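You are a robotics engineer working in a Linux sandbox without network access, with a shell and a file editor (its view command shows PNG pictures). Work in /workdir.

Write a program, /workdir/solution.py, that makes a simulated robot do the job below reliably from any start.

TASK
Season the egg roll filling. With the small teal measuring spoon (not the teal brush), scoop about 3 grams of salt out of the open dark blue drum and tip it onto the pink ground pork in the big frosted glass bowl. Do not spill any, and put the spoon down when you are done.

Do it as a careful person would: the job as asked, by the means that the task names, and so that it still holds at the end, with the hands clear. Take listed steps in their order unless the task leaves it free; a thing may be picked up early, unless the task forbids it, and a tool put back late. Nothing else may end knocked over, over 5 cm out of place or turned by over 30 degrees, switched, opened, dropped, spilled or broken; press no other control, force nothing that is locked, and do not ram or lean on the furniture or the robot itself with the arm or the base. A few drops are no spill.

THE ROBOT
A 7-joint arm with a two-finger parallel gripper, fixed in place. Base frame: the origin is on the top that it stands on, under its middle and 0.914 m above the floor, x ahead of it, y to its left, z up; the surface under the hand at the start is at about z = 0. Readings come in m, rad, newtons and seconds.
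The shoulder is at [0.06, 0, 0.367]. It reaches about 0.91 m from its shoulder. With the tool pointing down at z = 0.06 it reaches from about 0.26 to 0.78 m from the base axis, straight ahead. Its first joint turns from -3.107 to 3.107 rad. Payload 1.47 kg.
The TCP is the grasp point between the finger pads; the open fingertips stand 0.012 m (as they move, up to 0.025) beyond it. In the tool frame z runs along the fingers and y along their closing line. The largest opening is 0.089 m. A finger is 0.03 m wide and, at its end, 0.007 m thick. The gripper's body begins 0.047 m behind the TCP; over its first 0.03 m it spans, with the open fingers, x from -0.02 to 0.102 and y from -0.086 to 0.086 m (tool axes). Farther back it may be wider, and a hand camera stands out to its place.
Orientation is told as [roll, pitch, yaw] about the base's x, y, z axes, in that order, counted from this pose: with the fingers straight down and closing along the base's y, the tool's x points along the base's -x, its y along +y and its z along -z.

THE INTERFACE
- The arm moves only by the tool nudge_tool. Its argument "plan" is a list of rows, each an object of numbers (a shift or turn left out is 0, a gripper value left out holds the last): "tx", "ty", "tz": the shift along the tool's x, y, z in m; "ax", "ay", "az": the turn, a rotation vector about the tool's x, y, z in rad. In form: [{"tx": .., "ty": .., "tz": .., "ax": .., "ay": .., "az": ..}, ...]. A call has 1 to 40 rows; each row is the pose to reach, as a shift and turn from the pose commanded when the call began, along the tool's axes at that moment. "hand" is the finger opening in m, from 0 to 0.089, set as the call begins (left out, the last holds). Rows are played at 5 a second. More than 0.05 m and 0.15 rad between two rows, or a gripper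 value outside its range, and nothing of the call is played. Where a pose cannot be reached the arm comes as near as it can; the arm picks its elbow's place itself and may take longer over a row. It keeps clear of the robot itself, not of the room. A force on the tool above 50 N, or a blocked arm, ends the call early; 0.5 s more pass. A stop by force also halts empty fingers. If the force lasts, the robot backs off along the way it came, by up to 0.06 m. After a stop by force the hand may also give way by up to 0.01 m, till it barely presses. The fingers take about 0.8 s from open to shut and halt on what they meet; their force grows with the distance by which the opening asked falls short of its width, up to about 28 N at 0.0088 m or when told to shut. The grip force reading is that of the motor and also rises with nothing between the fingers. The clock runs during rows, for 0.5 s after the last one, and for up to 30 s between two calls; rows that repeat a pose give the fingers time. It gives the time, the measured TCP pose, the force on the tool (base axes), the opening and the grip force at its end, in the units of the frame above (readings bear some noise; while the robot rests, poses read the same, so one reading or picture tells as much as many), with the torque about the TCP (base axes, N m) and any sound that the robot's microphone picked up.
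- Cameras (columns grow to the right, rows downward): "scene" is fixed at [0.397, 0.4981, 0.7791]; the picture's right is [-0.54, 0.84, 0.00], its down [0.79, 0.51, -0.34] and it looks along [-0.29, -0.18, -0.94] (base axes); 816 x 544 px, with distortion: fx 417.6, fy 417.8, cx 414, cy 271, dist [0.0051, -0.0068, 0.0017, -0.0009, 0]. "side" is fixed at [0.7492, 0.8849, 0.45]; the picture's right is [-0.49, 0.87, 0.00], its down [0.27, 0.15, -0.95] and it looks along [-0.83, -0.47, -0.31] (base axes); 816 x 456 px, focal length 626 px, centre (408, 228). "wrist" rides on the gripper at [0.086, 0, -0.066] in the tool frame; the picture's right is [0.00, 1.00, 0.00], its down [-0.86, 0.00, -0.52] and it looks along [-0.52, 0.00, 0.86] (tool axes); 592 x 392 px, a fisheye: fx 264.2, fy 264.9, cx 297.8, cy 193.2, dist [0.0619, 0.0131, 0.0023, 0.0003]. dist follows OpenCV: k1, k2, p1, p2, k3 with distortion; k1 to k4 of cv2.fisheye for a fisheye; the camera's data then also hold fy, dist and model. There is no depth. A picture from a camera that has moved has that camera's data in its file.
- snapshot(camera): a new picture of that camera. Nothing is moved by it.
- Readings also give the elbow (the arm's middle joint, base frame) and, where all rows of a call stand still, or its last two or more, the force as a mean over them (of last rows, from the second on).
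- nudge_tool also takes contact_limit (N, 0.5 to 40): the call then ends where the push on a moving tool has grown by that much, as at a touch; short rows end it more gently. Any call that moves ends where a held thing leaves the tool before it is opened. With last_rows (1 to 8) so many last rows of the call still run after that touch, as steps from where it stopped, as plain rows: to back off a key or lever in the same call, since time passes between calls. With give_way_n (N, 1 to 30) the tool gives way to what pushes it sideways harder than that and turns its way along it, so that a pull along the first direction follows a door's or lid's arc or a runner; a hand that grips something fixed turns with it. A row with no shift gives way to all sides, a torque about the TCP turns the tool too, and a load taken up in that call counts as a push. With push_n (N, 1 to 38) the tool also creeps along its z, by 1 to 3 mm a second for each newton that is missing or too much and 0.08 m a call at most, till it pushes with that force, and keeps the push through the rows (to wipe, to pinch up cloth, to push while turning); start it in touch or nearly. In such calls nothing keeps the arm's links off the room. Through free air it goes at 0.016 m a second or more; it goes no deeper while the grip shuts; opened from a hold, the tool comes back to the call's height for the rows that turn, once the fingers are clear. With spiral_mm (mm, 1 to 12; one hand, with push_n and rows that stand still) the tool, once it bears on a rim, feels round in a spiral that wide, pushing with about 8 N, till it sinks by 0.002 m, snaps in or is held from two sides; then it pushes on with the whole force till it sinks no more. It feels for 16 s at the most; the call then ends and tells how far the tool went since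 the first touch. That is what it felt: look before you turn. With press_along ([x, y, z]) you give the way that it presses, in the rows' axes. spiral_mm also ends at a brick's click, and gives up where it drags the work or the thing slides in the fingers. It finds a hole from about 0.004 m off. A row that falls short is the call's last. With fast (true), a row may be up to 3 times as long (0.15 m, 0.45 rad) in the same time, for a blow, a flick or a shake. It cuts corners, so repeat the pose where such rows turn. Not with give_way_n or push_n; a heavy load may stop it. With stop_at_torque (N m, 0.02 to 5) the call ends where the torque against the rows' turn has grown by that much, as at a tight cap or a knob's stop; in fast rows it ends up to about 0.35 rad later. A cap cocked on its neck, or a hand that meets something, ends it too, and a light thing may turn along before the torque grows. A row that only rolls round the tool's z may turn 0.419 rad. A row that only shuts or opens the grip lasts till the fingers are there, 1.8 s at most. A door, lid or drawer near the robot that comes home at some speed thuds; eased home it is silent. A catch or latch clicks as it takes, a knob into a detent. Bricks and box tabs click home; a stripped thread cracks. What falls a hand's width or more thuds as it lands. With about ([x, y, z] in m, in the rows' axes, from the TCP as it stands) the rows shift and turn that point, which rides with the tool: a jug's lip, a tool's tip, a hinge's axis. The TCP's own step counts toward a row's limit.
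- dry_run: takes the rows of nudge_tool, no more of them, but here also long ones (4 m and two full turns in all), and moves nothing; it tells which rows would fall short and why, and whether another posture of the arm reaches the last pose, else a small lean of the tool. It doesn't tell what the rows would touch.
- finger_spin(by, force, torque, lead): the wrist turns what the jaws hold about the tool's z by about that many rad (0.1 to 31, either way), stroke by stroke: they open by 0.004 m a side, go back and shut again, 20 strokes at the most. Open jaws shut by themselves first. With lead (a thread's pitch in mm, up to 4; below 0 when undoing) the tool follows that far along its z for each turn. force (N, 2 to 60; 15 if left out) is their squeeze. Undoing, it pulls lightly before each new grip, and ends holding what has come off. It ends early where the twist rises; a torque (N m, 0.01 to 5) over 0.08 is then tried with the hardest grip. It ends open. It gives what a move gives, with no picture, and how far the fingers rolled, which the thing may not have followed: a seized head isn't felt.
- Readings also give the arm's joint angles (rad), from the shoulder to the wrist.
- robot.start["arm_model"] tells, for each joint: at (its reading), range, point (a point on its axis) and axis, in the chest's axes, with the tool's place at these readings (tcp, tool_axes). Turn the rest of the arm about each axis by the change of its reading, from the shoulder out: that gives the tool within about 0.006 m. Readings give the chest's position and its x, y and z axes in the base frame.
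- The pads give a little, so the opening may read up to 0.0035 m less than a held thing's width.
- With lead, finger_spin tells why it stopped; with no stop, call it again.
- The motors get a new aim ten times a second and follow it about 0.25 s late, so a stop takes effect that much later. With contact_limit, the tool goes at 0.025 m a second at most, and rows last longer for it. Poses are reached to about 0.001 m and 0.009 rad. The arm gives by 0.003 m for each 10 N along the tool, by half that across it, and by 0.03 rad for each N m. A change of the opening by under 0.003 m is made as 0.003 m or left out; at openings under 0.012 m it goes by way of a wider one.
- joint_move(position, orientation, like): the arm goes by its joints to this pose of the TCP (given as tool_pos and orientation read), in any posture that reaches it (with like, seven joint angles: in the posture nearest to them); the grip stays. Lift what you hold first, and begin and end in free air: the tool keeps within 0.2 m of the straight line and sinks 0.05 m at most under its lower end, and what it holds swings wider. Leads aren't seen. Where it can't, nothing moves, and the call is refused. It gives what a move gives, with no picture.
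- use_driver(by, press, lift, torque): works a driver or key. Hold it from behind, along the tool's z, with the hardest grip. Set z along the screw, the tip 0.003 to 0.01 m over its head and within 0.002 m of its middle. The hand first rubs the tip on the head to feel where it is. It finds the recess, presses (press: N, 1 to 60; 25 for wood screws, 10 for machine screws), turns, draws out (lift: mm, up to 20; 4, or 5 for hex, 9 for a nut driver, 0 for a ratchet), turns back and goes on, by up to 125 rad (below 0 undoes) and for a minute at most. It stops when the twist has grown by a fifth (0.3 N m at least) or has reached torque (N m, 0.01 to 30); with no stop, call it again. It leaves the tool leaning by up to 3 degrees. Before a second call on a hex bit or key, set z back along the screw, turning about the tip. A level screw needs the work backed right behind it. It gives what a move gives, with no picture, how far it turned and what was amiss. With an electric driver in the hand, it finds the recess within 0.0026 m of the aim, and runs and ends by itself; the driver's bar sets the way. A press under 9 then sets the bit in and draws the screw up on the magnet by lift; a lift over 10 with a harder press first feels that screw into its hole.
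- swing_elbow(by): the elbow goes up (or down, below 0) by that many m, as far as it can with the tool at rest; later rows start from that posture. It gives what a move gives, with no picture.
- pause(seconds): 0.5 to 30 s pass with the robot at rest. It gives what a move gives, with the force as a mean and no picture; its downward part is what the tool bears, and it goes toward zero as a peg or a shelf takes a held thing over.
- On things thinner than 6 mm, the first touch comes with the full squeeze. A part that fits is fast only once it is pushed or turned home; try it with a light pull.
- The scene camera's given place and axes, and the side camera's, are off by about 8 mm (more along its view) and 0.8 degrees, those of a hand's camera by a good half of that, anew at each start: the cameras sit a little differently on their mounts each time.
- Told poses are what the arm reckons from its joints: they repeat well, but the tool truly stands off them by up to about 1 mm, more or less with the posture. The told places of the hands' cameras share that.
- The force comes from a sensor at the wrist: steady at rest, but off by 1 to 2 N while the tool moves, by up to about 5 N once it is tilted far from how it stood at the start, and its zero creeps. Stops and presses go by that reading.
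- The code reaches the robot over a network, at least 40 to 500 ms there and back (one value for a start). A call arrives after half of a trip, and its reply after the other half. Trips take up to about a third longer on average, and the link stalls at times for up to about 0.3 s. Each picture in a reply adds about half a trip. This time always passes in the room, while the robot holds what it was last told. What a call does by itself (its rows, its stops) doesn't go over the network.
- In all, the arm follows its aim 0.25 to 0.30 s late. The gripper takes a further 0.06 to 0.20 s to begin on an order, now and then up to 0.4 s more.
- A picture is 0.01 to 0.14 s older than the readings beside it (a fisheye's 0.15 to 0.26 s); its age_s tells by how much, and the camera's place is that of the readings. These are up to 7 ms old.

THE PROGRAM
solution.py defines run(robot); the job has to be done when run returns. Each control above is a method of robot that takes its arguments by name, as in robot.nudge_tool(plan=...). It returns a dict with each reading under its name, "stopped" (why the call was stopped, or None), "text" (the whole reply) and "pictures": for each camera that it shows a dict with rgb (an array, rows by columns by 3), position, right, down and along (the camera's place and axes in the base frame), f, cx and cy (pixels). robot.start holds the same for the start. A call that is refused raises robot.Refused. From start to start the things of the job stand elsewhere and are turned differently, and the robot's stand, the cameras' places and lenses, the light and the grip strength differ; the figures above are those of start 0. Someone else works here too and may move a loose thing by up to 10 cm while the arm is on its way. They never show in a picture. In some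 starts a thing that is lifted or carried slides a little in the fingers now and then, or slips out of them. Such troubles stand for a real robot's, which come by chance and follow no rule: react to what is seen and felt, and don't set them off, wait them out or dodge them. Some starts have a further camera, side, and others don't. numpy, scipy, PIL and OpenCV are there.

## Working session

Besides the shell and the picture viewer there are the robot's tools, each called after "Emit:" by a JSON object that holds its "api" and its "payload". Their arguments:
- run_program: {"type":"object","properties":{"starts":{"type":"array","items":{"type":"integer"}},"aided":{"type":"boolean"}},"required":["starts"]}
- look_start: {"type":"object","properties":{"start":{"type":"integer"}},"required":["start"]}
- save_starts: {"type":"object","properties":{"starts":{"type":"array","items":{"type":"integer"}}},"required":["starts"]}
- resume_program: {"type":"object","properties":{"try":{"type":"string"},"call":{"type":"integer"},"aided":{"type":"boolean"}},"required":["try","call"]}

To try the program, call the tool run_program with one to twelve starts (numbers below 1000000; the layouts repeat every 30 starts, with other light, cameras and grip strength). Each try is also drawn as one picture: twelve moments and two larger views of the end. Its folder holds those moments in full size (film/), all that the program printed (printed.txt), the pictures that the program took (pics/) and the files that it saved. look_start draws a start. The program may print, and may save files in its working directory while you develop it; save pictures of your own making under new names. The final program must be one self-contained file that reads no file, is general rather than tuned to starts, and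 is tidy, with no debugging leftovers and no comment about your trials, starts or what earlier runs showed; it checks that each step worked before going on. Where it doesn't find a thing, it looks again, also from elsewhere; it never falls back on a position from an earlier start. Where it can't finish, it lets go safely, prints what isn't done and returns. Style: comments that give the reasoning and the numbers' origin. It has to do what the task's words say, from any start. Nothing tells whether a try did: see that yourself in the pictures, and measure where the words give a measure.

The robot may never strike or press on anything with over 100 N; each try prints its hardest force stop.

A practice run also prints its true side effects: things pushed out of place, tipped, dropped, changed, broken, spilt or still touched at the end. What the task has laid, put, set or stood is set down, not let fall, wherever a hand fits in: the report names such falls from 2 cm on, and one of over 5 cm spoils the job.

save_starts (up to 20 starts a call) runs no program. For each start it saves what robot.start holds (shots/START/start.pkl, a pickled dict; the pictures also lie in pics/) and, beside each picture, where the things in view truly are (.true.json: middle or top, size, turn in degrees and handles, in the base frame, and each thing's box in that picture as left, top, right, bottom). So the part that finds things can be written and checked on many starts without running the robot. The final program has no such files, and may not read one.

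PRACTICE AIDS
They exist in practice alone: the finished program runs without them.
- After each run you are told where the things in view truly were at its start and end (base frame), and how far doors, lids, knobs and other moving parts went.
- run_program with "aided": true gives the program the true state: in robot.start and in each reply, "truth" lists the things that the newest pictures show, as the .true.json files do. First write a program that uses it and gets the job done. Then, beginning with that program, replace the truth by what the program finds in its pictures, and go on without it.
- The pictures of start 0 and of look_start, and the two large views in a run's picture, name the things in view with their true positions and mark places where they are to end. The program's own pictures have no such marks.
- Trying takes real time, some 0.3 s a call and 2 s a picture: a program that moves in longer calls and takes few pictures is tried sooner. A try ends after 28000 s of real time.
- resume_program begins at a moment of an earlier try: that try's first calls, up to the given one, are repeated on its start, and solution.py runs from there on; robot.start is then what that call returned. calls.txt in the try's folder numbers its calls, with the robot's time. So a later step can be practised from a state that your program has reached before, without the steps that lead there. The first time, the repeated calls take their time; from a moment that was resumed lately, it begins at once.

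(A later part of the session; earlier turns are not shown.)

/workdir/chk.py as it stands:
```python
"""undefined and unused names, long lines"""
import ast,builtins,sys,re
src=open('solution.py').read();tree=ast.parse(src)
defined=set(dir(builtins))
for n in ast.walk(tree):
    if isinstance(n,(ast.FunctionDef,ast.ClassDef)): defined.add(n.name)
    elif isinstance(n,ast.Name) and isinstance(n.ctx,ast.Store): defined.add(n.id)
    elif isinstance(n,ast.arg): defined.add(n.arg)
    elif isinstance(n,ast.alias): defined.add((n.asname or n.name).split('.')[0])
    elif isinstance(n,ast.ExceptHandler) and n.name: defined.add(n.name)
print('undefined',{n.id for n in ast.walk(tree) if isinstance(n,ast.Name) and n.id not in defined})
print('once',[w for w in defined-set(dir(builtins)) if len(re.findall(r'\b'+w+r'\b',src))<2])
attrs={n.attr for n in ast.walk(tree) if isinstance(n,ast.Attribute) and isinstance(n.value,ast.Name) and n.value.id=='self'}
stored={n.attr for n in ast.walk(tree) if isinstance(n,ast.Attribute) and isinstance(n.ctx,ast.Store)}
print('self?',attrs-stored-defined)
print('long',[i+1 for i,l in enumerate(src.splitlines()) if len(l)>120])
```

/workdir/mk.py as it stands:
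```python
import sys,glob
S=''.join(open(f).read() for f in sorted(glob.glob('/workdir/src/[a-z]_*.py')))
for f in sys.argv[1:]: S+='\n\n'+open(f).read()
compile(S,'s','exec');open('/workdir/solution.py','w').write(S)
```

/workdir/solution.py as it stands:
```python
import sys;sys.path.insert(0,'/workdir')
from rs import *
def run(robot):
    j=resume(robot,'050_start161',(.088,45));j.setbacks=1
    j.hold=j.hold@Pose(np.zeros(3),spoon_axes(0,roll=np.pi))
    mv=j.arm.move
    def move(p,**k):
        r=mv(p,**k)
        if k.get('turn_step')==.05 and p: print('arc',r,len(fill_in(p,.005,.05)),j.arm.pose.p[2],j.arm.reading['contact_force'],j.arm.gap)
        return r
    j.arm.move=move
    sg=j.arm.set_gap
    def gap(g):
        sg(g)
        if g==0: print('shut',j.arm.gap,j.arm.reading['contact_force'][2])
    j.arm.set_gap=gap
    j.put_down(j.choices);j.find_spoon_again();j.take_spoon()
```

View /workdir/runs/056_start161/film.png

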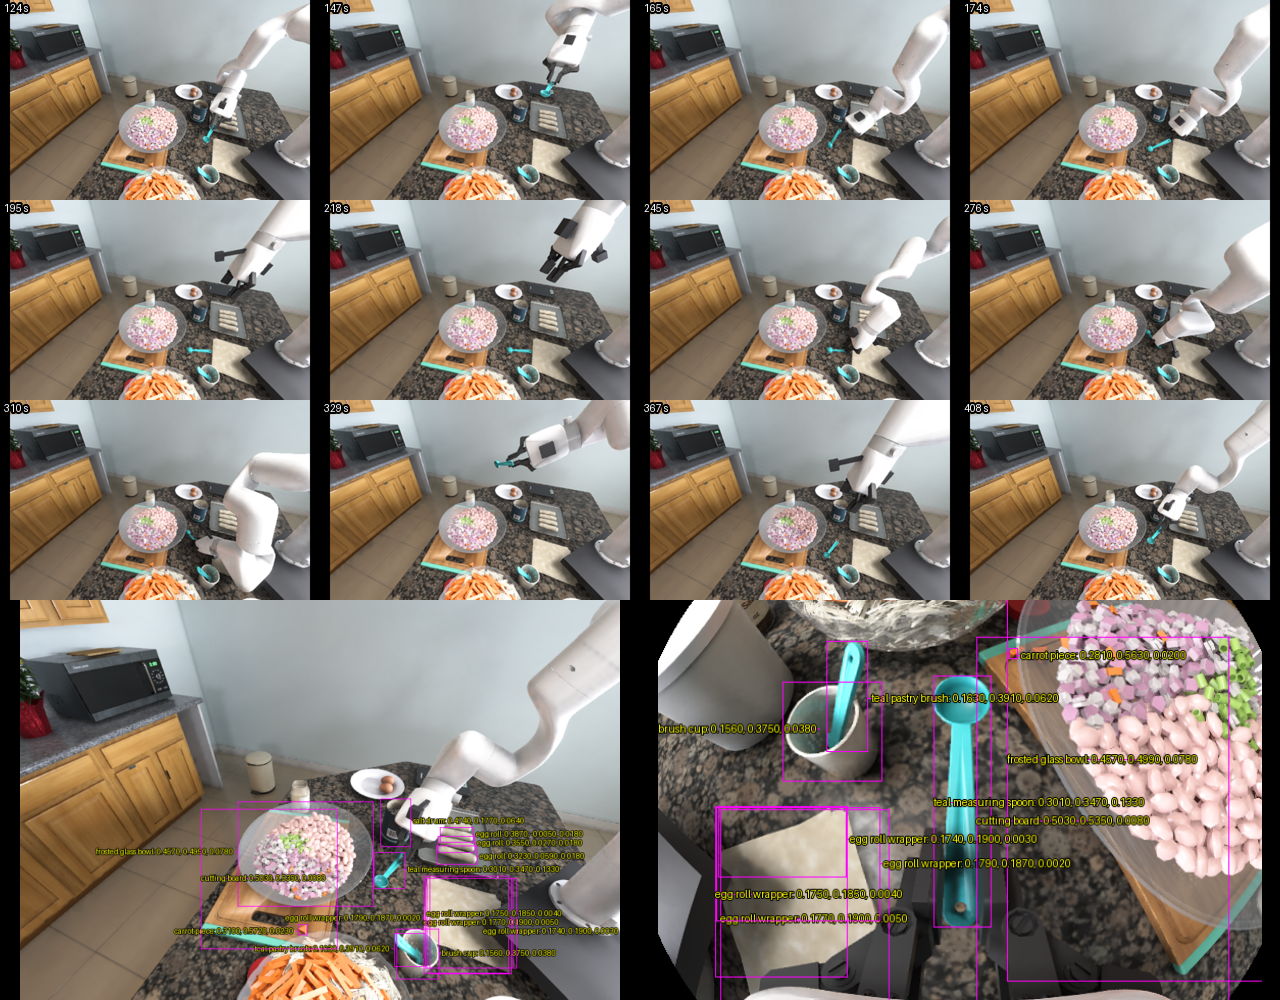

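```bash
cd /workdir && python at.py 056_start161 201 284 318 378 408; cat at.py; sed -n 290,335p src/i_job.py
```

```text
"""at.py RUN t1 t2 ... : wrist pictures taken at (just before) these robot times, cropped"""
import sys,glob,cv2,numpy as np
from mont import mont
run='runs/'+sys.argv[1];calls=[l.split() for l in open(run+'/calls.txt')]
snaps=[(int(c[0]),float(c[1])) for c in calls if c[-1]=='snapshot'];F=sorted(glob.glob(run+'/pics/*_wrist.png'),key=lambda f:int(f.split('/')[-1].split('_')[0]))
F=F[-len(snaps):];ims=[];L=[]
for t in map(float,sys.argv[2:]):
    k=max(i for i,s in enumerate(snaps) if s[1]<=t+.6)
    ims.append(cv2.resize(cv2.imread(F[k])[60:340,150:450],None,fx=1.2,fy=1.2));L.append(f"t{snaps[k][1]:.0f} c{snaps[k][0]} {F[k].split('/')[-1][:3]}")
mont(ims,'v/a.png',4,1,L)
        self.fallen, self.misses = False, []
        self.back_out()
        return True

    def slide(self, plan):
        """From the start of a sliding plan: draws the spoon out, unless it has been moved meanwhile.

        The fingers press with 5 N all the way. Without that the round cup would roll out from under them."""
        entry, hover, pose, drawn, exit_pose = plan.task.poses
        seen = self.sight_lying_spoon() or self.spoon   # a camera under the hand sees it edge on
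        if apart(seen.p, self.spoon.p) > 0.01:
            return
        self.arm.set_gap(0.0)
        self.way_out = entry
        self.go([hover.shifted(seen.p - self.spoon.p)], contact_limit=GUARD)
        self.touch_down(pose.shifted(seen.p - self.spoon.p))
        inside = self.arm.pose
        self.arm.move([inside] * 6 + [drawn.at_height(inside.p[2])], step=0.004, contact_limit=2.5 * GUARD,
                      push_n=5, press_along=(-inside.R[2]).tolist())
        self.spoon = seen.shifted(level(self.arm.pose.p - inside.p, 0))
        if apart(self.arm.pose.p, drawn.p) < apart(self.arm.pose.p, pose.p):
            self.way_out = exit_pose

    def ways_down(self, blocked, choices=None):
        """Plans to lay the spoon on the nearest bare counter; given grasps, where one of them is easy."""
        gap, landing = self.arm.gap + SPARE_GAP, self.planner.landing(self.hold)
        held, tasks = self.arm.pose @ self.hold, []
        for cost, place in self.planner.resting_places(held.apply([-0.05, 0, 0]), azimuth_of(held.R[:, 0])):
            if any(apart(place.p, spot) < 0.12 for spot in blocked):
                continue
            if choices:
                grasps = (self.planner.grasp_room(place, choices[:1]) > 0.012
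                          and self.planner.by_swing(self.planner.grasps(place, choices[:2])))
                if not grasps or grasps[0].merit < 0.1:
                    continue
                cost = cost / 2 - grasps[0].merit
            first, *rest = poses = [place @ pose for pose in landing]
            if self.planner.room_left(poses, gap) > 0:
                tasks += [task._replace(poses=task.poses + rest)
                          for task in self.planner.approaches(first, gap, self.hold, cost, place)[:1]]
            if len(tasks) == 30:
                yield from self.plans_for(tasks)[:6]
                tasks = []
        yield from self.plans_for(tasks)

    def put_down(self, choices=None):Traceback (most recent call last):
  File "/workdir/at.py", line 9, in <module>
    ims.append(cv2.resize(cv2.imread(F[k])[60:340,150:450],None,fx=1.2,fy=1.2));L.append(f"t{snaps[k][1]:.0f} c{snaps[k][0]} {F[k].split('/')[-1][:3]}")
                                     ~^^^
IndexError: list index out of range
```

```bash
cd /workdir && cat src/a_head.py && python mk.py tr.py && python chk.py && python -c "import solution" && wc solution.py && rm -rf src_bak9 && cp -r src src_bak9
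```

```text
"""Seasons the egg roll filling: about 3 g of salt go from the drum onto the pork, by the teal spoon.

1. The wrist camera takes stereo pictures from several stations. They give a height map of the
   counter, the rims of drum and bowl, the pork and the spoon.
2. The hand takes the spoon near the end of its handle, leaning back so that its camera sees into
   the cup. A spoon that lies too tight for that is first moved to a free place.
3. It scoops, a little deeper each time, and counts the coarse grains in the cup till they make 3 g.
   Too much is tipped back into the drum.
4. It carries the spoon level over the pork, turns it over there and sees that it is empty.
5. It lays the spoon on bare counter, sees that it lies there, and rises.

Each way is checked against the map and the arm's model before it is taken. After a mishap the job
is taken up again from where it stands. Units are m, rad, N and g; places are in the base frame.
"""

from collections import namedtuple
from contextlib import suppress
from functools import cache
from itertools import islice, product

import cv2
import numpy as np
from scipy import ndimage
from scipy.optimize import least_squares
from scipy.signal import fftconvolve
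from scipy.spatial.transform import Rotation

rad = np.radians
UP = np.array([0.0, 0.0, 1.0])
undefined set()
once ['__getattr__', '__matmul__']
self? set()
long [1751, 1754, 1758, 1768]
 1778 11330 91449 solution.py
```

Emit:
{"api": "run_program", "payload": {"starts": [172,173,174,175,176,177,178,179,180,181,182,194]}}

```text
start 172: the program ran to its end; ended at 253 s after 107 calls; force stops 0; side effects: none; picture: runs/057_start172/film.png
truly, at the start (base frame, m): teal measuring spoon middle [0.027, 0.447, 0.003], turned -1.0 degrees; salt drum middle [0.26, 0.46, 0.064], turned 0.0 degrees; frosted glass bowl middle [0.02, 0.676, 0.078], turned 0.0 degrees; cornstarch lid middle [-0.245, 0.247, 0.148], turned 0.0 degrees; teal pastry brush middle [-0.112, 0.391, 0.062], turned 109.0 degrees; big fluted bowl middle [-0.297, 0.511, 0.054], turned 0.0 degrees; brush cup middle [-0.105, 0.375, 0.038], turned 0.0 degrees; carrot piece middle [-0.149, 0.597, 0.02], turned 100.0 degrees; cornstarch canister middle [-0.245, 0.247, 0.076], turned 0.0 degrees; carrot piece middle [-0.136, 0.624, 0.023], turned 20.0 degrees; oyster sauce bottle middle [-0.426, 0.25, 0.147], turned 112.0 degrees; garlic powder lid middle [-0.24, 0.665, 0.008], turned 0.0 degrees; onion piece middle [-0.072, 0.668, 0.022], turned 30.0 degrees
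truly, at the end (base frame, m): teal measuring spoon middle [0.033, 0.457, 0.003], turned -21.0 degrees; salt drum middle [0.26, 0.46, 0.064], turned 0.0 degrees; frosted glass bowl middle [0.02, 0.676, 0.078], turned 0.0 degrees; teal pastry brush middle [-0.112, 0.391, 0.062], turned 109.0 degrees; brush cup middle [-0.105, 0.375, 0.038], turned 0.0 degrees; cornstarch lid middle [-0.245, 0.247, 0.148], turned 0.0 degrees; egg roll wrapper middle [0.041, 0.26, 0.005], its own corners [[-0.057, 0.177, 0.003], [0.12, 0.161, 0.005], [0.136, 0.339, 0.005], [-0.041, 0.355, 0.004]], 100% lying open
74 surve ; 108 begin -0.05 sw [0.09,0.0,0.66,0.0]; [131 nudge_tool z0.083 stopped in row 5: the held thing left the tool; th ] Mishap: the spoon slipped out of the fingers.
139 find_ [-0.022, 0.447]; 149 begin -0.04 sw [0.08,0.0,0.66,0.0]; 173 pick True; w2.2=0.13; 182 begin 0.36 tr [2.62,0.96]; 184 moved -5,-1; w4.4=2.91; 205 begin 0.07 tr ; 207 moved -6,-4; w4.4=0.03; 225 turn_ True; 230 begin -0.10 tr [-0.01,0.47]; 239 touch 3; 244 put_d ; 250 find_ [-0.015, 0.473]; About 2.9 g of salt are on the pork, and the spoon is put down.

start 173: the program ran to its end; ended at 385 s after 175 calls; force stops 0; side effects: none; picture: runs/057_start173/film.png
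truly, at the start (base frame, m): teal measuring spoon middle [0.226, 0.071, 0.003], turned 160.0 degrees; salt drum middle [0.46, -0.31, 0.064], turned -90.0 degrees; frosted glass bowl middle [0.676, -0.07, 0.078], turned -90.0 degrees; teal pastry brush middle [0.391, 0.062, 0.062], turned 19.0 degrees; cornstarch lid middle [0.247, 0.195, 0.148], turned -90.0 degrees; brush cup middle [0.375, 0.055, 0.038], turned -90.0 degrees; big fluted bowl middle [0.511, 0.247, 0.054], turned -90.0 degrees; oyster sauce cap middle [0.25, 0.376, 0.29], turned 22.0 degrees; carrot piece middle [0.597, 0.099, 0.02], turned 10.0 degrees; carrot piece middle [0.624, 0.086, 0.023], turned -70.0 degrees; cornstarch canister middle [0.247, 0.195, 0.076], turned -90.0 degrees; oyster sauce bottle middle [0.25, 0.376, 0.147], turned 22.0 degrees; egg roll wrapper middle [0.26, -0.091, 0.005], its own corners [[0.177, 0.007, 0.003], [0.161, -0.17, 0.005], [0.339, -0.187, 0.005], [0.355, -0.009, 0.004]], 100% lying open; egg roll wrapper middle [0.258, -0.089, 0.003], its own corners [[0.172, 0.006, 0.002], [0.162, -0.171, 0.002], [0.34, -0.182, 0.003], [0.35, -0.004, 0.002]], 100% lying open; egg roll wrapper middle [0.255, -0.093, 0.004], its own corners [[0.158, -0.01, 0.004], [0.17, -0.187, 0.004], [0.348, -0.176, 0.004], [0.336, 0.002, 0.004]], 100% lying open; egg roll wrapper middle [0.259, -0.094, 0.002], its own corners [[0.165, -0.007, 0.002], [0.171, -0.185, 0.001], [0.349, -0.18, 0.002], [0.343, -0.002, 0.002]], 100% lying open
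truly, at the end (base frame, m): teal measuring spoon middle [0.487, -0.069, 0.003], turned -123.0 degrees; salt drum middle [0.46, -0.31, 0.064], turned -90.0 degrees; frosted glass bowl middle [0.676, -0.07, 0.078], turned -90.0 degrees; teal pastry brush middle [0.391, 0.062, 0.062], turned 19.0 degrees; brush cup middle [0.375, 0.055, 0.038], turned -90.0 degrees; cornstarch lid middle [0.247, 0.195, 0.148], turned -90.0 degrees; egg roll wrapper middle [0.26, -0.091, 0.005], its own corners [[0.177, 0.007, 0.003], [0.161, -0.17, 0.005], [0.339, -0.187, 0.005], [0.355, -0.009, 0.004]], 100% lying open; egg roll wrapper middle [0.255, -0.093, 0.004], its own corners [[0.158, -0.01, 0.004], [0.17, -0.187, 0.004], [0.348, -0.176, 0.004], [0.336, 0.002, 0.004]], 100% lying open; egg roll wrapper middle [0.259, -0.094, 0.002], its own corners [[0.165, -0.007, 0.002], [0.171, -0.185, 0.001], [0.349, -0.18, 0.002], [0.343, -0.002, 0.002]], 100% lying open
68 surve ; 94 begin ; 98 begin ; 106 begin -0.08 sw [0.28,0.03]; 124 slide ; 132 find_ [0.282, 0.024]; 132 begin ; 144 begin 0.24 sw [0.03,3.14,0.35,0.0]; 166 pick True; 166 begin ; 176 begin 0.07 tr [0.41,-0.12]; 190 put_d ; 196 find_ [0.409, -0.123]; 196 begin ; 206 begin 0.42 sw [0.05,0.0,0.0,0.0]; 228 pick True; 235 begin 0.46 tr [0.48,-0.21]; 249 put_d ; 255 find_ [0.482, -0.215]; 268 begin 0.21 sw [0.09,0.0,0.79,0.0]; 290 pick True; w2.2=0.07; 313 begin 0.36 sw [0.79,0.96]; w4.5=3.32; 338 begin 0.30 tr ; w4.5=0.06; 357 turn_ True; 362 begin -0.13 tr [0.52,-0.03]; 376 put_d ; 382 find_ [0.513, -0.029]; About 3.3 g of salt are on the pork, and the spoon is put down.

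start 174: the program ran to its end; ended at 306 s after 130 calls; force stops 0; side effects: none; picture: runs/057_start174/film.png
truly, at the start (base frame, m): teal measuring spoon middle [0.263, 0.307, 0.003], turned -51.0 degrees; salt drum middle [0.474, 0.177, 0.064], turned -45.0 degrees; frosted glass bowl middle [0.457, 0.499, 0.078], turned -45.0 degrees; teal pastry brush middle [0.162, 0.391, 0.062], turned 64.0 degrees; brush cup middle [0.155, 0.375, 0.038], turned -45.0 degrees; carrot piece middle [0.281, 0.563, 0.02], turned 55.0 degrees; carrot piece middle [0.31, 0.573, 0.023], turned -25.0 degrees; cornstarch lid middle [-0.034, 0.383, 0.148], turned -45.0 degrees; big fluted bowl middle [0.116, 0.607, 0.054], turned -45.0 degrees; garlic powder lid middle [0.265, 0.675, 0.008], turned -45.0 degrees; oyster sauce cap middle [-0.16, 0.513, 0.29], turned 67.0 degrees; cornstarch canister middle [-0.034, 0.383, 0.076], turned -45.0 degrees; cutting board middle [0.503, 0.535, 0.008], turned -36.0 degrees
truly, at the end (base frame, m): teal measuring spoon middle [0.295, 0.333, 0.003], turned -84.0 degrees; salt drum middle [0.474, 0.177, 0.064], turned -45.0 degrees; frosted glass bowl middle [0.457, 0.499, 0.078], turned -45.0 degrees; teal pastry brush middle [0.162, 0.391, 0.062], turned 64.0 degrees; brush cup middle [0.155, 0.375, 0.038], turned -45.0 degrees; cornstarch lid middle [-0.034, 0.383, 0.148], turned -45.0 degrees; egg roll wrapper middle [0.177, 0.19, 0.005], its own corners [[0.049, 0.201, 0.003], [0.163, 0.065, 0.005], [0.301, 0.179, 0.005], [0.186, 0.315, 0.004]], 100% lying open; egg roll wrapper middle [0.175, 0.185, 0.004], its own corners [[0.048, 0.176, 0.004], [0.182, 0.059, 0.004], [0.3, 0.193, 0.004], [0.165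, 0.31, 0.004]], 100% lying open; egg roll wrapper middle [0.179, 0.187, 0.002], its own corners [[0.051, 0.182, 0.002], [0.181, 0.061, 0.001], [0.303, 0.191, 0.002], [0.173, 0.312, 0.002]], 100% lying open
72 surve ; 107 begin 0.07 sw [0.09,0.0,0.79,0.0]; [128 nudge_tool z0.088 stopped in row 5: the held thing left the tool; th ] Mishap: the spoon slipped out of the fingers.
136 find_ [0.246, 0.349]; 145 begin -0.01 sw [0.09,0.0,0.79,0.0]; 167 pick True; w2.2=0.08; 177 begin 0.29 tr [2.09,0.96]; w4.5=3.56; 199 begin 0.31 tr ; w4.5=0.21; 213 turn_ True; 219 begin 0.30 tr [2.09,0.96]; 220 moved -5,-1; 236 moved -10,-3; w6.6=1.23; 252 moved -8,-6; w7.9=2.72; 258 begin 0.23 tr ; 259 moved -1,-5; w7.9=0.00; 274 turn_ True; 284 begin -0.05 sw [0.29,0.39]; 292 touch 4; 297 put_d ; 303 find_ [0.293, 0.382]; About 2.7 g of salt are on the pork, and the spoon is put down.

start 175: the program ran to its end; ended at 455 s after 194 calls; force stops 0; side effects: none; picture: runs/057_start175/film.png
truly, at the start (base frame, m): teal measuring spoon middle [0.394, 0.254, 0.003], turned 42.0 degrees; salt drum middle [0.474, 0.177, 0.064], turned -45.0 degrees; frosted glass bowl middle [0.457, 0.499, 0.078], turned -45.0 degrees; teal pastry brush middle [0.162, 0.391, 0.062], turned 64.0 degrees; cornstarch lid middle [-0.034, 0.383, 0.148], turned -45.0 degrees; brush cup middle [0.155, 0.375, 0.038], turned -45.0 degrees; egg roll wrapper middle [0.177, 0.19, 0.005], its own corners [[0.049, 0.201, 0.003], [0.163, 0.065, 0.005], [0.301, 0.179, 0.005], [0.186, 0.315, 0.004]], 100% lying open; egg roll wrapper middle [0.174, 0.19, 0.003], its own corners [[0.046, 0.197, 0.002], [0.165, 0.064, 0.002], [0.298, 0.183, 0.003], [0.179, 0.316, 0.002]], 100% lying open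; egg roll wrapper middle [0.175, 0.185, 0.004], its own corners [[0.048, 0.176, 0.004], [0.182, 0.059, 0.004], [0.3, 0.193, 0.004], [0.165, 0.31, 0.004]], 100% lying open; egg roll wrapper middle [0.179, 0.187, 0.002], its own corners [[0.051, 0.182, 0.002], [0.181, 0.061, 0.001], [0.303, 0.191, 0.002], [0.173, 0.312, 0.002]], 100% lying open; cornstarch canister middle [-0.034, 0.383, 0.076], turned -45.0 degrees; carrot piece middle [0.281, 0.563, 0.02], turned 55.0 degrees; carrot piece middle [0.31, 0.573, 0.023], turned -25.0 degrees; big fluted bowl middle [0.116, 0.607, 0.054], turned -45.0 degrees
truly, at the end (base frame, m): teal measuring spoon middle [0.334, 0.27, 0.003], turned -94.0 degrees; salt drum middle [0.474, 0.177, 0.064], turned -45.0 degrees; frosted glass bowl middle [0.457, 0.499, 0.078], turned -45.0 degrees; teal pastry brush middle [0.162, 0.391, 0.062], turned 64.0 degrees; egg roll middle [0.323, 0.059, 0.018], turned 42.0 degrees; egg roll wrapper middle [0.177, 0.19, 0.005], its own corners [[0.049, 0.201, 0.003], [0.163, 0.065, 0.005], [0.301, 0.179, 0.005], [0.186, 0.315, 0.004]], 100% lying open; egg roll wrapper middle [0.175, 0.185, 0.004], its own corners [[0.048, 0.176, 0.004], [0.182, 0.059, 0.004], [0.3, 0.193, 0.004], [0.165, 0.31, 0.004]], 100% lying open; egg roll wrapper middle [0.179, 0.187, 0.002], its own corners [[0.051, 0.182, 0.002], [0.181, 0.061, 0.001], [0.303, 0.191, 0.002], [0.173, 0.312, 0.002]], 100% lying open; egg roll wrapper middle [0.174, 0.19, 0.003], its own corners [[0.046, 0.197, 0.002], [0.165, 0.064, 0.002], [0.298, 0.183, 0.003], [0.179, 0.316, 0.002]], 100% lying open; brush cup middle [0.155, 0.375, 0.038], turned -45.0 degrees; egg roll middle [0.355, 0.027, 0.018], turned 45.0 degrees
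73 surve ; 100 begin ; 109 begin 0.23 sw [0.0,0.0,-0.35,0.0]; 131 pick True; 131 begin ; 137 begin 0.43 tr [0.36,0.22]; 145 touch 5; 150 put_d ; 156 find_ [0.359, 0.219]; 156 begin ; 164 begin 0.23 sw [0.0,0.0,-0.35,0.0]; 186 pick True; 186 begin ; 192 begin 0.43 tr [0.36,0.22]; 206 put_d ; 212 find_ [0.36, 0.218]; 212 begin ; 219 begin 0.23 sw [0.0,0.0,-0.35,0.0]; 242 pick True; 242 begin ; 248 begin 0.43 tr [0.36,0.22]; 256 touch 6; 261 put_d ; 267 find_ [0.352, 0.209]; 267 begin ; 286 begin 0.18 sw [0.03,0.0,-0.61,0.0]; 307 pick True; 319 begin 0.45 sw [0.6,0.17]; 333 put_d ; 339 find_ [0.601, 0.158]; 347 begin 0.43 sw [0.09,0.0,0.79,0.0]; 370 pick True; w2.2=0.06; 379 begin 0.36 tr [2.09,0.96]; w4.5=2.91; 403 begin 0.19 tr ; 405 moved -5,-5; 421 moved -4,1; w4.5=0.02; 421 turn_ True; 432 begin 0.00 sw [0.34,0.32]; 446 put_d ; 452 find_ [0.34, 0.317]; About 2.9 g of salt are on the pork, and the spoon is put down.

start 176: the program ran to its end; ended at 427 s after 223 calls; force stops 0; side effects: none; picture: runs/057_start176/film.png
truly, at the start (base frame, m): teal measuring spoon middle [0.317, 0.348, 0.003], turned 55.0 degrees; salt drum middle [0.474, 0.177, 0.064], turned -45.0 degrees; frosted glass bowl middle [0.457, 0.499, 0.078], turned -45.0 degrees; teal pastry brush middle [0.162, 0.391, 0.062], turned 64.0 degrees; brush cup middle [0.155, 0.375, 0.038], turned -45.0 degrees; egg roll wrapper middle [0.177, 0.19, 0.005], its own corners [[0.049, 0.201, 0.003], [0.163, 0.065, 0.005], [0.301, 0.179, 0.005], [0.186, 0.315, 0.004]], 100% lying open; egg roll wrapper middle [0.174, 0.19, 0.003], its own corners [[0.046, 0.197, 0.002], [0.165, 0.064, 0.002], [0.298, 0.183, 0.003], [0.179, 0.316, 0.002]], 100% lying open; egg roll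 wrapper middle [0.179, 0.187, 0.002], its own corners [[0.051, 0.182, 0.002], [0.181, 0.061, 0.001], [0.303, 0.191, 0.002], [0.173, 0.312, 0.002]], 100% lying open; carrot piece middle [0.31, 0.573, 0.023], turned -25.0 degrees; carrot piece middle [0.281, 0.563, 0.02], turned 55.0 degrees; egg roll wrapper middle [0.175, 0.185, 0.004], its own corners [[0.048, 0.176, 0.004], [0.182, 0.059, 0.004], [0.3, 0.193, 0.004], [0.165, 0.31, 0.004]], 100% lying open; egg roll wrapper middle [0.175, 0.188, 0.001], its own corners [[0.047, 0.19, 0.001], [0.171, 0.061, 0.001], [0.3, 0.185, 0.001], [0.176, 0.313, 0.001]], 100% lying open; cornstarch lid middle [-0.034, 0.383, 0.148], turned -45.0 degrees; egg roll middle [0.323, 0.059, 0.018], turned 42.0 degrees; cutting board middle [0.503, 0.535, 0.008], turned -36.0 degrees; egg roll middle [0.355, 0.027, 0.018], turned 45.0 degrees
truly, at the end (base frame, m): teal measuring spoon middle [0.309, 0.333, 0.003], turned -93.0 degrees; salt drum middle [0.474, 0.177, 0.064], turned -45.0 degrees; frosted glass bowl middle [0.457, 0.499, 0.078], turned -45.0 degrees; teal pastry brush middle [0.162, 0.391, 0.062], turned 64.0 degrees; brush cup middle [0.155, 0.375, 0.038], turned -45.0 degrees; cornstarch lid middle [-0.034, 0.383, 0.148], turned -45.0 degrees; egg roll wrapper middle [0.177, 0.19, 0.005], its own corners [[0.049, 0.201, 0.003], [0.163, 0.065, 0.005], [0.301, 0.179, 0.005], [0.186, 0.315, 0.004]], 100% lying open; egg roll wrapper middle [0.175, 0.185, 0.004], its own corners [[0.048, 0.176, 0.004], [0.182, 0.059, 0.004], [0.3, 0.193, 0.004], [0.165, 0.31, 0.004]], 100% lying open; egg roll wrapper middle [0.179, 0.187, 0.002], its own corners [[0.051, 0.182, 0.002], [0.181, 0.061, 0.001], [0.303, 0.191, 0.002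], [0.173, 0.312, 0.002]], 100% lying open; egg roll wrapper middle [0.175, 0.188, 0.001], its own corners [[0.047, 0.19, 0.001], [0.171, 0.061, 0.001], [0.3, 0.185, 0.001], [0.176, 0.313, 0.001]], 100% lying open
67 surve ; 95 begin ; 110 begin 0.21 sw [0.05,0.0,-0.61,0.0]; 131 pick True; 140 begin ; 151 begin 0.13 sw [0.27,0.31]; 164 put_d ; 170 find_ [0.269, 0.307]; 170 begin ; 177 begin 0.38 sw [0.05,0.0,-0.35,0.0]; 198 pick True; 208 begin 0.35 tr [0.61,0.23]; 222 put_d ; 227 find_ [0.611, 0.231]; 235 begin 0.43 sw [0.09,0.0,0.79,0.0]; 255 pick True; w2.2=0.22; 264 begin 0.36 tr [2.09,0.96]; w4.3=2.06; w4.8=3.35; 300 begin 0.31 tr ; w4.8=0.08; 314 turn_ True; 320 begin 0.37 tr [2.36,0.96]; w7.1=0.79; w8.7=2.07; w9.2=3.07; 373 begin 0.19 tr ; w9.2=0.00; 389 turn_ True; 405 begin -0.02 sw [0.31,0.38]; 419 put_d ; 424 find_ [0.311, 0.384]; About 3.1 g of salt are on the pork, and the spoon is put down.

start 177: the program ran to its end; ended at 309 s after 137 calls; force stops 0; side effects: none; picture: runs/057_start177/film.png
truly, at the start (base frame, m): teal measuring spoon middle [0.055, 0.495, 0.003], turned -21.0 degrees; salt drum middle [0.26, 0.46, 0.064], turned 0.0 degrees; frosted glass bowl middle [0.02, 0.676, 0.078], turned 0.0 degrees; egg roll middle [0.237, 0.27, 0.018], turned 87.0 degrees; egg roll middle [0.282, 0.27, 0.018], turned 90.0 degrees; egg roll middle [0.327, 0.27, 0.018], turned 93.0 degrees; steel tray middle [0.33, 0.27, 0.009], turned 0.0 degrees; egg roll middle [0.372, 0.27, 0.018], turned 96.0 degrees; egg roll wrapper middle [0.041, 0.26, 0.005], its own corners [[-0.057, 0.177, 0.003], [0.12, 0.161, 0.005], [0.136, 0.339, 0.005], [-0.041, 0.355, 0.004]], 100% lying open; egg roll wrapper middle [0.044, 0.259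, 0.002], its own corners [[-0.043, 0.165, 0.002], [0.135, 0.171, 0.001], [0.13, 0.349, 0.002], [-0.048, 0.343, 0.002]], 100% lying open; egg roll wrapper middle [0.043, 0.255, 0.004], its own corners [[-0.04, 0.158, 0.004], [0.137, 0.17, 0.004], [0.126, 0.348, 0.004], [-0.052, 0.336, 0.004]], 100% lying open; egg roll wrapper middle [0.038, 0.258, 0.003], its own corners [[-0.056, 0.172, 0.002], [0.121, 0.162, 0.002], [0.132, 0.34, 0.003], [-0.046, 0.35, 0.002]], 100% lying open; egg roll wrapper middle [0.041, 0.257, 0.001], its own corners [[-0.051, 0.168, 0.001], [0.128, 0.164, 0.001], [0.132, 0.343, 0.001], [-0.047, 0.346, 0.001]], 100% lying open; teal pastry brush middle [-0.112, 0.391, 0.062], turned 109.0 degrees; egg middle [0.502, 0.527, 0.025], turned -11.0 degrees; brush cup middle [-0.105, 0.375, 0.038], turned 0.0 degrees
truly, at the end (base frame, m): teal measuring spoon middle [0.115, 0.47, 0.003], turned -161.0 degrees; salt drum middle [0.26, 0.46, 0.064], turned 0.0 degrees; frosted glass bowl middle [0.02, 0.676, 0.078], turned 0.0 degrees; teal pastry brush middle [-0.112, 0.391, 0.062], turned 109.0 degrees; brush cup middle [-0.105, 0.375, 0.038], turned 0.0 degrees; cornstarch lid middle [-0.245, 0.247, 0.148], turned 0.0 degrees; egg roll wrapper middle [0.041, 0.26, 0.005], its own corners [[-0.057, 0.177, 0.003], [0.12, 0.161, 0.005], [0.136, 0.339, 0.005], [-0.041, 0.355, 0.004]], 100% lying open; egg roll wrapper middle [0.038, 0.258, 0.003], its own corners [[-0.056, 0.172, 0.002], [0.121, 0.162, 0.002], [0.132, 0.34, 0.003], [-0.046, 0.35, 0.002]], 100% lying open; egg roll wrapper middle [0.043, 0.255, 0.004], its own corners [[-0.04, 0.158, 0.004], [0.137, 0.17, 0.004], [0.126, 0.348, 0.004], [-0.052, 0.336, 0.004]], 100% lying open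; egg roll wrapper middle [0.044, 0.259, 0.002], its own corners [[-0.043, 0.165, 0.002], [0.135, 0.171, 0.001], [0.13, 0.349, 0.002], [-0.048, 0.343, 0.002]], 100% lying open
63 surve ; 90 begin ; 95 begin -0.17 sw [0.05,3.14,-0.61,0.17]; 115 pick True; 123 begin 0.59 tr [0.05,0.47]; 136 put_d ; 142 find_ [0.047, 0.471]; 151 begin 0.22 sw [0.09,0.0,0.79,0.0]; 172 pick True; w2.2=0.05; 195 begin 0.34 sw [0.0,0.96]; w4.5=1.91; w5.1=2.62; w5.4=2.59; w6.1=3.06; 264 begin 0.32 tr ; w6.1=0.04; 281 turn_ True; 286 begin -0.15 tr [0.16,0.49]; 300 put_d ; 305 find_ [0.162, 0.484]; About 3.1 g of salt are on the pork, and the spoon is put down.

start 178: the program ran to its end; ended at 422 s after 207 calls; force stops 0; side effects: none; picture: runs/057_start178/film.png
truly, at the start (base frame, m): teal measuring spoon middle [0.299, 0.36, 0.003], turned -159.0 degrees; salt drum middle [0.474, 0.177, 0.064], turned -45.0 degrees; frosted glass bowl middle [0.457, 0.499, 0.078], turned -45.0 degrees; egg roll middle [0.355, 0.027, 0.018], turned 45.0 degrees; egg roll middle [0.323, 0.059, 0.018], turned 42.0 degrees; egg roll middle [0.387, -0.005, 0.018], turned 48.0 degrees; egg roll middle [0.419, -0.036, 0.018], turned 51.0 degrees; steel tray middle [0.389, -0.007, 0.009], turned -45.0 degrees; egg middle [0.692, 0.054, 0.025], turned -56.0 degrees; egg roll wrapper middle [0.177, 0.19, 0.005], its own corners [[0.049, 0.201, 0.003], [0.163, 0.065, 0.005], [0.301, 0.179, 0.005], [0.186, 0.315, 0.004]], 100% lying open; egg roll wrapper middle [0.179, 0.187, 0.002], its own corners [[0.051, 0.182, 0.002], [0.181, 0.061, 0.001], [0.303, 0.191, 0.002], [0.173, 0.312, 0.002]], 100% lying open; egg roll wrapper middle [0.175, 0.185, 0.004], its own corners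 [[0.048, 0.176, 0.004], [0.182, 0.059, 0.004], [0.3, 0.193, 0.004], [0.165, 0.31, 0.004]], 100% lying open; egg roll wrapper middle [0.174, 0.19, 0.003], its own corners [[0.046, 0.197, 0.002], [0.165, 0.064, 0.002], [0.298, 0.183, 0.003], [0.179, 0.316, 0.002]], 100% lying open; egg roll wrapper middle [0.175, 0.188, 0.001], its own corners [[0.047, 0.19, 0.001], [0.171, 0.061, 0.001], [0.3, 0.185, 0.001], [0.176, 0.313, 0.001]], 100% lying open; egg middle [0.735, 0.013, 0.025], turned -88.0 degrees; white plate middle [0.745, 0.059, 0.012], turned -45.0 degrees
truly, at the end (base frame, m): teal measuring spoon middle [0.333, 0.283, 0.003], turned -92.0 degrees; salt drum middle [0.474, 0.177, 0.064], turned -45.0 degrees; frosted glass bowl middle [0.457, 0.499, 0.078], turned -45.0 degrees; teal pastry brush middle [0.162, 0.391, 0.062], turned 64.0 degrees; brush cup middle [0.155, 0.375, 0.038], turned -45.0 degrees; egg roll wrapper middle [0.177, 0.19, 0.005], its own corners [[0.049, 0.201, 0.003], [0.163, 0.065, 0.005], [0.301, 0.179, 0.005], [0.186, 0.315, 0.004]], 100% lying open; egg roll middle [0.323, 0.059, 0.018], turned 42.0 degrees; egg roll wrapper middle [0.175, 0.185, 0.004], its own corners [[0.048, 0.176, 0.004], [0.182, 0.059, 0.004], [0.3, 0.193, 0.004], [0.165, 0.31, 0.004]], 100% lying open; egg roll wrapper middle [0.179, 0.187, 0.002], its own corners [[0.051, 0.182, 0.002], [0.181, 0.061, 0.001], [0.303, 0.191, 0.002], [0.173, 0.312, 0.002]], 100% lying open
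61 surve ; 88 begin ; 96 begin 0.12 sw [0.09,3.14,0.0,0.0]; 117 pick True; 123 begin 0.49 tr [0.39,0.25]; 136 put_d ; 142 find_ [0.383, 0.251]; 150 begin 0.22 sw [0.09,0.0,0.79,0.0]; [169 nudge_tool z0.092 stopped in row 6: the held thing left the tool; th ] Mishap: the spoon slipped out of the fingers.
176 find_ [0.376, 0.265]; 189 begin 0.00 sw [0.09,0.0,0.79,0.0]; [207 nudge_tool z0.089 stopped in row 5: the held thing left the tool; th ] Mishap: the spoon slipped out of the fingers.
214 find_ [0.371, 0.269]; 216 begin ; 224 begin 0.35 sw [0.05,0.0,0.0,0.0]; 243 pick True; 254 begin 0.53 tr [0.61,0.23]; 267 put_d ; 272 find_ [0.606, 0.229]; 279 begin 0.43 sw [0.09,0.0,0.79,0.0]; [298 nudge_tool z0.086 stopped in row 5: the held thing left the tool; th ] Mishap: the spoon slipped out of the fingers.
305 find_ [0.606, 0.226]; 312 begin 0.43 sw [0.09,0.0,0.79,0.0]; 332 pick True; w2.2=0.28; 340 begin 0.36 tr [2.09,0.96]; w4.3=1.66; w5.1=2.48; 377 begin 0.19 tr ; 378 moved -9,-4; 393 moved -7,-0; w5.1=0.05; 393 turn_ True; 400 begin 0.05 sw [0.33,0.34]; 409 touch 3; 414 put_d ; 419 find_ [0.332, 0.332]; About 2.5 g of salt are on the pork, and the spoon is put down.

start 179: the program ran to its end; ended at 827 s after 349 calls; force stops 0; side effects: none; picture: runs/057_start179/film.png
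truly, at the start (base frame, m): teal measuring spoon middle [0.079, 0.26, 0.003], turned -137.0 degrees; salt drum middle [0.509, 0.142, 0.064], turned -45.0 degrees; frosted glass bowl middle [0.492, 0.464, 0.078], turned -45.0 degrees; teal pastry brush middle [0.198, 0.356, 0.062], turned 64.0 degrees; brush cup middle [0.191, 0.339, 0.038], turned -45.0 degrees; egg roll wrapper middle [0.212, 0.155, 0.005], its own corners [[0.085, 0.166, 0.003], [0.199, 0.029, 0.005], [0.336, 0.143, 0.005], [0.222, 0.28, 0.004]], 100% lying open; egg roll wrapper middle [0.209, 0.155, 0.003], its own corners [[0.081, 0.161, 0.002], [0.2, 0.029, 0.002], [0.334, 0.148, 0.003], [0.214, 0.28, 0.002]], 100% lying open; egg roll wrapper middle [0.211, 0.15, 0.004], its own corners [[0.084, 0.14, 0.004], [0.217, 0.024, 0.004], [0.335, 0.158, 0.004], [0.201, 0.275, 0.004]], 100% lying open; egg roll wrapper middle [0.214, 0.152, 0.002], its own corners [[0.086, 0.147, 0.002], [0.216, 0.025, 0.001], [0.339, 0.155, 0.002], [0.209, 0.277, 0.002]], 100% lying open; egg roll wrapper middle [0.211, 0.152, 0.001], its own corners [[0.083, 0.154, 0.001], [0.206, 0.026, 0.001], [0.335, 0.149, 0.001], [0.212, 0.278, 0.001]], 100% lying open; cornstarch lid middle [0.001, 0.348, 0.148], turned -45.0 degrees; egg roll middle [0.358, 0.024, 0.018], turned 42.0 degrees; cornstarch canister middle [0.001, 0.348, 0.076], turned -45.0 degrees; carrot piece middle [0.317, 0.528, 0.02], turned 55.0 degrees; carrot piece middle [0.345, 0.537, 0.023], turned -25.0 degrees; egg roll middle [0.39, -0.008, 0.018], turned 45.0 degrees
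truly, at the end (base frame, m): teal measuring spoon middle [0.124, 0.304, 0.003], turned -88.0 degrees; salt drum middle [0.509, 0.142, 0.064], turned -45.0 degrees; frosted glass bowl middle [0.492, 0.464, 0.078], turned -45.0 degrees; cornstarch lid middle [0.002, 0.348, 0.148], turned -45.0 degrees; oyster sauce cap middle [-0.125, 0.478, 0.29], turned 67.0 degrees; teal pastry brush middle [0.198, 0.356, 0.062], turned 64.0 degrees; brush cup middle [0.191, 0.339, 0.038], turned -45.0 degrees; cornstarch canister middle [0.002, 0.348, 0.076], turned -45.0 degrees; big fluted bowl middle [0.151, 0.571, 0.054], turned -45.0 degrees; egg roll wrapper middle [0.212, 0.155, 0.005], its own corners [[0.085, 0.166, 0.003], [0.199, 0.029, 0.005], [0.336, 0.143, 0.005], [0.222, 0.28, 0.004]], 100% lying open; egg roll wrapper middle [0.209, 0.155, 0.003], its own corners [[0.081, 0.161, 0.002], [0.2, 0.029, 0.002], [0.334, 0.148, 0.003], [0.214, 0.28, 0.002]], 100% lying open; egg roll wrapper middle [0.211, 0.15, 0.004], its own corners [[0.084, 0.14, 0.004], [0.217, 0.024, 0.004], [0.335, 0.158, 0.004], [0.201, 0.275, 0.004]], 100% lying open; oyster sauce bottle middle [-0.125, 0.478, 0.147], turned 67.0 degrees; egg roll wrapper middle [0.214, 0.152, 0.002], its own corners [[0.086, 0.147, 0.002], [0.216, 0.025, 0.001], [0.339, 0.155, 0.002], [0.209, 0.277, 0.002]], 100% lying open; egg roll wrapper middle [0.211, 0.152, 0.001], its own corners [[0.083, 0.154, 0.001], [0.206, 0.026, 0.001], [0.335, 0.149, 0.001], [0.212, 0.278, 0.001]], 100% lying open
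truly, parts that move: gas can cover turns from 0 (shut) to 100 (open) degrees: -0 at the start, -0 to -0 on the way, -0 at the end; kitchen scale tare button slides from 0 (shut) to 2 (open) mm: -0 at the start, -0 to -0 on the way, -0 at the end
[322 nudge_tool z0.386 None (row 1: the arm would meet the robot's body; short by 0.029 m and 0.0 rad)
joint] 397 survey!; Mishap: could not find the pork.
510 surve ; 537 begin ; 537 begin ; 537 begin ; 544 begin -0.01 sw [0.0,2.62,0.17,0.0]; [552 nudge_tool z0.074 stopped in row 4: the force on the tool changed by ] 552 pick!; Mishap: the arm was stopped: stopped in row 4: the force on the tool changed by as much as was asked; the commanded pose now lies on the row's line, as far along as the tool got.
649 surve ; 676 begin ; 676 begin ; 676 begin ; 686 begin -0.23 sw [0.0,2.62,0.35,-0.24]; [707 nudge_tool z0.164 stopped in row 11: the held thing left the tool; t ] Mishap: the spoon slipped out of the fingers.
714 find_ [0.123, 0.353]; 716 begin ; 716 begin ; 716 begin ; 716 begin ; Mishap: the hand can't get at the spoon.
[784 nudge_tool z0.388 None (row 2: the arm would meet the robot's body; short by 0.012 m and 0.0 rad)
joint] 788 surve ; 808 begin ; 808 begin ; 808 begin ; 814 begin 0.04 sw [0.07,0.0,0.0,0.0]; [822 nudge_tool z0.100 stopped in row 3: the force on the tool changed by ] 822 pick!; Mishap: the arm was stopped: stopped in row 3: the force on the tool changed by as much as was asked; the commanded pose now lies on the row's line, as far along as the tool got.
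Not done: no salt has been put on the pork.

start 180: the program ran to its end; ended at 384 s after 176 calls; force stops 0; side effects: none; picture: runs/057_start180/film.png
truly, at the start (base frame, m): teal measuring spoon middle [0.027, 0.458, 0.003], turned 39.0 degrees; salt drum middle [0.26, 0.46, 0.064], turned 0.0 degrees; frosted glass bowl middle [0.02, 0.676, 0.078], turned 0.0 degrees; egg roll middle [0.237, 0.27, 0.018], turned 87.0 degrees; egg roll middle [0.282, 0.27, 0.018], turned 90.0 degrees; egg roll middle [0.327, 0.27, 0.018], turned 93.0 degrees; steel tray middle [0.33, 0.27, 0.009], turned 0.0 degrees; egg roll middle [0.372, 0.27, 0.018], turned 96.0 degrees; egg roll wrapper middle [0.041, 0.26, 0.005], its own corners [[-0.057, 0.177, 0.003], [0.12, 0.161, 0.005], [0.136, 0.339, 0.005], [-0.041, 0.355, 0.004]], 100% lying open; egg roll wrapper middle [0.044, 0.259, 0.002], its own corners [[-0.043, 0.165, 0.002], [0.135, 0.171, 0.001], [0.13, 0.349, 0.002], [-0.048, 0.343, 0.002]], 100% lying open; egg roll wrapper middle [0.043, 0.255, 0.004], its own corners [[-0.04, 0.158, 0.004], [0.137, 0.17, 0.004], [0.126, 0.348, 0.004], [-0.052, 0.336, 0.004]], 100% lying open; egg roll wrapper middle [0.038, 0.258, 0.003], its own corners [[-0.056, 0.172, 0.002], [0.121, 0.162, 0.002], [0.132, 0.34, 0.003], [-0.046, 0.35, 0.002]], 100% lying open; egg middle [0.502, 0.527, 0.025], turned -11.0 degrees; teal pastry brush middle [-0.112, 0.391, 0.062], turned 109.0 degrees; brush cup middle [-0.105, 0.375, 0.038], turned 0.0 degrees
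truly, at the end (base frame, m): teal measuring spoon middle [0.139, 0.519, 0.003], turned -131.0 degrees; salt drum middle [0.26, 0.46, 0.064], turned 0.0 degrees; frosted glass bowl middle [0.02, 0.676, 0.078], turned 0.0 degrees; teal pastry brush middle [-0.112, 0.391, 0.062], turned 109.0 degrees; egg roll middle [0.237, 0.27, 0.018], turned 87.0 degrees; brush cup middle [-0.105, 0.375, 0.038], turned 0.0 degrees; egg roll wrapper middle [0.041, 0.26, 0.005], its own corners [[-0.057, 0.177, 0.003], [0.12, 0.161, 0.005], [0.136, 0.339, 0.005], [-0.041, 0.355, 0.004]], 100% lying open; egg roll wrapper middle [0.043, 0.255, 0.004], its own corners [[-0.04, 0.158, 0.004], [0.137, 0.17, 0.004], [0.126, 0.348, 0.004], [-0.052, 0.336, 0.004]], 100% lying open; egg roll wrapper middle [0.044, 0.259, 0.002], its own corners [[-0.043, 0.165, 0.002], [0.135, 0.171, 0.001], [0.13, 0.349, 0.002], [-0.048, 0.343, 0.002]], 100% lying open; egg roll wrapper middle [0.038, 0.258, 0.003], its own corners [[-0.056, 0.172, 0.002], [0.121, 0.162, 0.002], [0.132, 0.34, 0.003], [-0.046, 0.35, 0.002]], 100% lying open
66 surve ; 93 begin ; 100 begin 0.15 sw [0.0,0.0,0.0,0.0]; 121 pick True; 134 begin 0.43 tr [0.01,0.43]; 148 put_d ; 153 find_ [0.005, 0.428]; 160 begin 0.18 sw [0.09,0.0,0.79,0.0]; [181 nudge_tool z0.158 stopped in row 10: the held thing left the tool; t ] Mishap: the spoon slipped out of the fingers.
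188 find_ [0.018, 0.431]; 190 begin ; 200 begin 0.43 sw [0.05,3.14,0.0,0.0]; 221 pick True; 229 begin 0.64 tr [0.03,0.45]; 243 put_d ; 248 find_ [0.035, 0.451]; 257 begin 0.22 sw [0.09,0.0,0.79,0.0]; 278 pick True; w2.2=0.07; 300 begin 0.33 sw [0.0,0.96]; 301 moved -11,-3; 316 moved -2,-4; w4.5=2.26; w4.8=2.46; 337 begin 0.32 tr ; 338 follo 5; w4.8=0.21; 353 turn_ True; 362 begin 0.05 sw [0.17,0.56]; 371 touch 3; 376 put_d ; 381 find_ [0.171, 0.556]; About 2.5 g of salt are on the pork, and the spoon is put down.

start 181: the program ran to its end; ended at 365 s after 147 calls; force stops 0; side effects: none; picture: runs/057_start181/film.png
truly, at the start (base frame, m): teal measuring spoon middle [-0.002, 0.443, 0.003], turned -112.0 degrees; salt drum middle [0.26, 0.46, 0.064], turned 0.0 degrees; frosted glass bowl middle [0.02, 0.676, 0.078], turned 0.0 degrees; egg roll middle [0.282, 0.27, 0.018], turned 90.0 degrees; egg roll middle [0.237, 0.27, 0.018], turned 87.0 degrees; egg roll middle [0.327, 0.27, 0.018], turned 93.0 degrees; egg roll middle [0.372, 0.27, 0.018], turned 96.0 degrees; steel tray middle [0.33, 0.27, 0.009], turned 0.0 degrees; egg roll wrapper middle [0.043, 0.255, 0.004], its own corners [[-0.04, 0.158, 0.004], [0.137, 0.17, 0.004], [0.126, 0.348, 0.004], [-0.052, 0.336, 0.004]], 100% lying open; egg roll wrapper middle [0.041, 0.26, 0.005], its own corners [[-0.057, 0.177, 0.003], [0.12, 0.161, 0.005], [0.136, 0.339, 0.005], [-0.041, 0.355, 0.004]], 100% lying open; egg roll wrapper middle [0.044, 0.259, 0.002], its own corners [[-0.043, 0.165, 0.002], [0.135, 0.171, 0.001], [0.13, 0.349, 0.002], [-0.048, 0.343, 0.002]], 100% lying open; egg roll wrapper middle [0.038, 0.258, 0.003], its own corners [[-0.056, 0.172, 0.002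], [0.121, 0.162, 0.002], [0.132, 0.34, 0.003], [-0.046, 0.35, 0.002]], 100% lying open; egg roll wrapper middle [0.041, 0.257, 0.001], its own corners [[-0.051, 0.168, 0.001], [0.128, 0.164, 0.001], [0.132, 0.343, 0.001], [-0.047, 0.346, 0.001]], 100% lying open
truly, at the end (base frame, m): teal measuring spoon middle [0.14, 0.517, 0.003], turned -131.0 degrees; salt drum middle [0.26, 0.46, 0.064], turned 0.0 degrees; frosted glass bowl middle [0.02, 0.676, 0.078], turned 0.0 degrees; teal pastry brush middle [-0.112, 0.391, 0.062], turned 109.0 degrees; brush cup middle [-0.105, 0.375, 0.038], turned 0.0 degrees; egg roll middle [0.237, 0.27, 0.018], turned 87.0 degrees; egg roll wrapper middle [0.041, 0.26, 0.005], its own corners [[-0.057, 0.177, 0.003], [0.12, 0.161, 0.005], [0.136, 0.339, 0.005], [-0.041, 0.355, 0.004]], 100% lying open; egg roll wrapper middle [0.043, 0.255, 0.004], its own corners [[-0.04, 0.158, 0.004], [0.137, 0.17, 0.004], [0.126, 0.348, 0.004], [-0.052, 0.336, 0.004]], 100% lying open; egg roll wrapper middle [0.044, 0.259, 0.002], its own corners [[-0.043, 0.165, 0.002], [0.135, 0.171, 0.001], [0.13, 0.349, 0.002], [-0.048, 0.343, 0.002]], 100% lying open; egg roll wrapper middle [0.041, 0.257, 0.001], its own corners [[-0.051, 0.168, 0.001], [0.128, 0.164, 0.001], [0.132, 0.343, 0.001], [-0.047, 0.346, 0.001]], 100% lying open
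119 surve ; 149 begin ; 156 begin 0.29 sw [0.07,3.14,0.0,0.0]; 177 pick True; 184 begin 0.47 tr [0.15,0.46]; 197 put_d ; 203 find_ [0.147, 0.456]; 213 begin 0.20 sw [0.09,0.0,0.79,0.0]; 233 pick True; w2.2=0.05; 240 begin 0.28 tr [0.0,0.96]; w4.5=1.69; w5.3=1.83; w6.4=2.19; w6.8=2.51; w7.1=3.27; 323 begin 0.15 tr ; w7.1=0.02; 339 turn_ True; 343 begin -0.07 tr [0.17,0.55]; 357 put_d ; 362 find_ [0.173, 0.554]; About 3.3 g of salt are on the pork, and the spoon is put down.

start 182: the program ran to its end; ended at 283 s after 124 calls; force stops 0; side effects: none; picture: runs/057_start182/film.png
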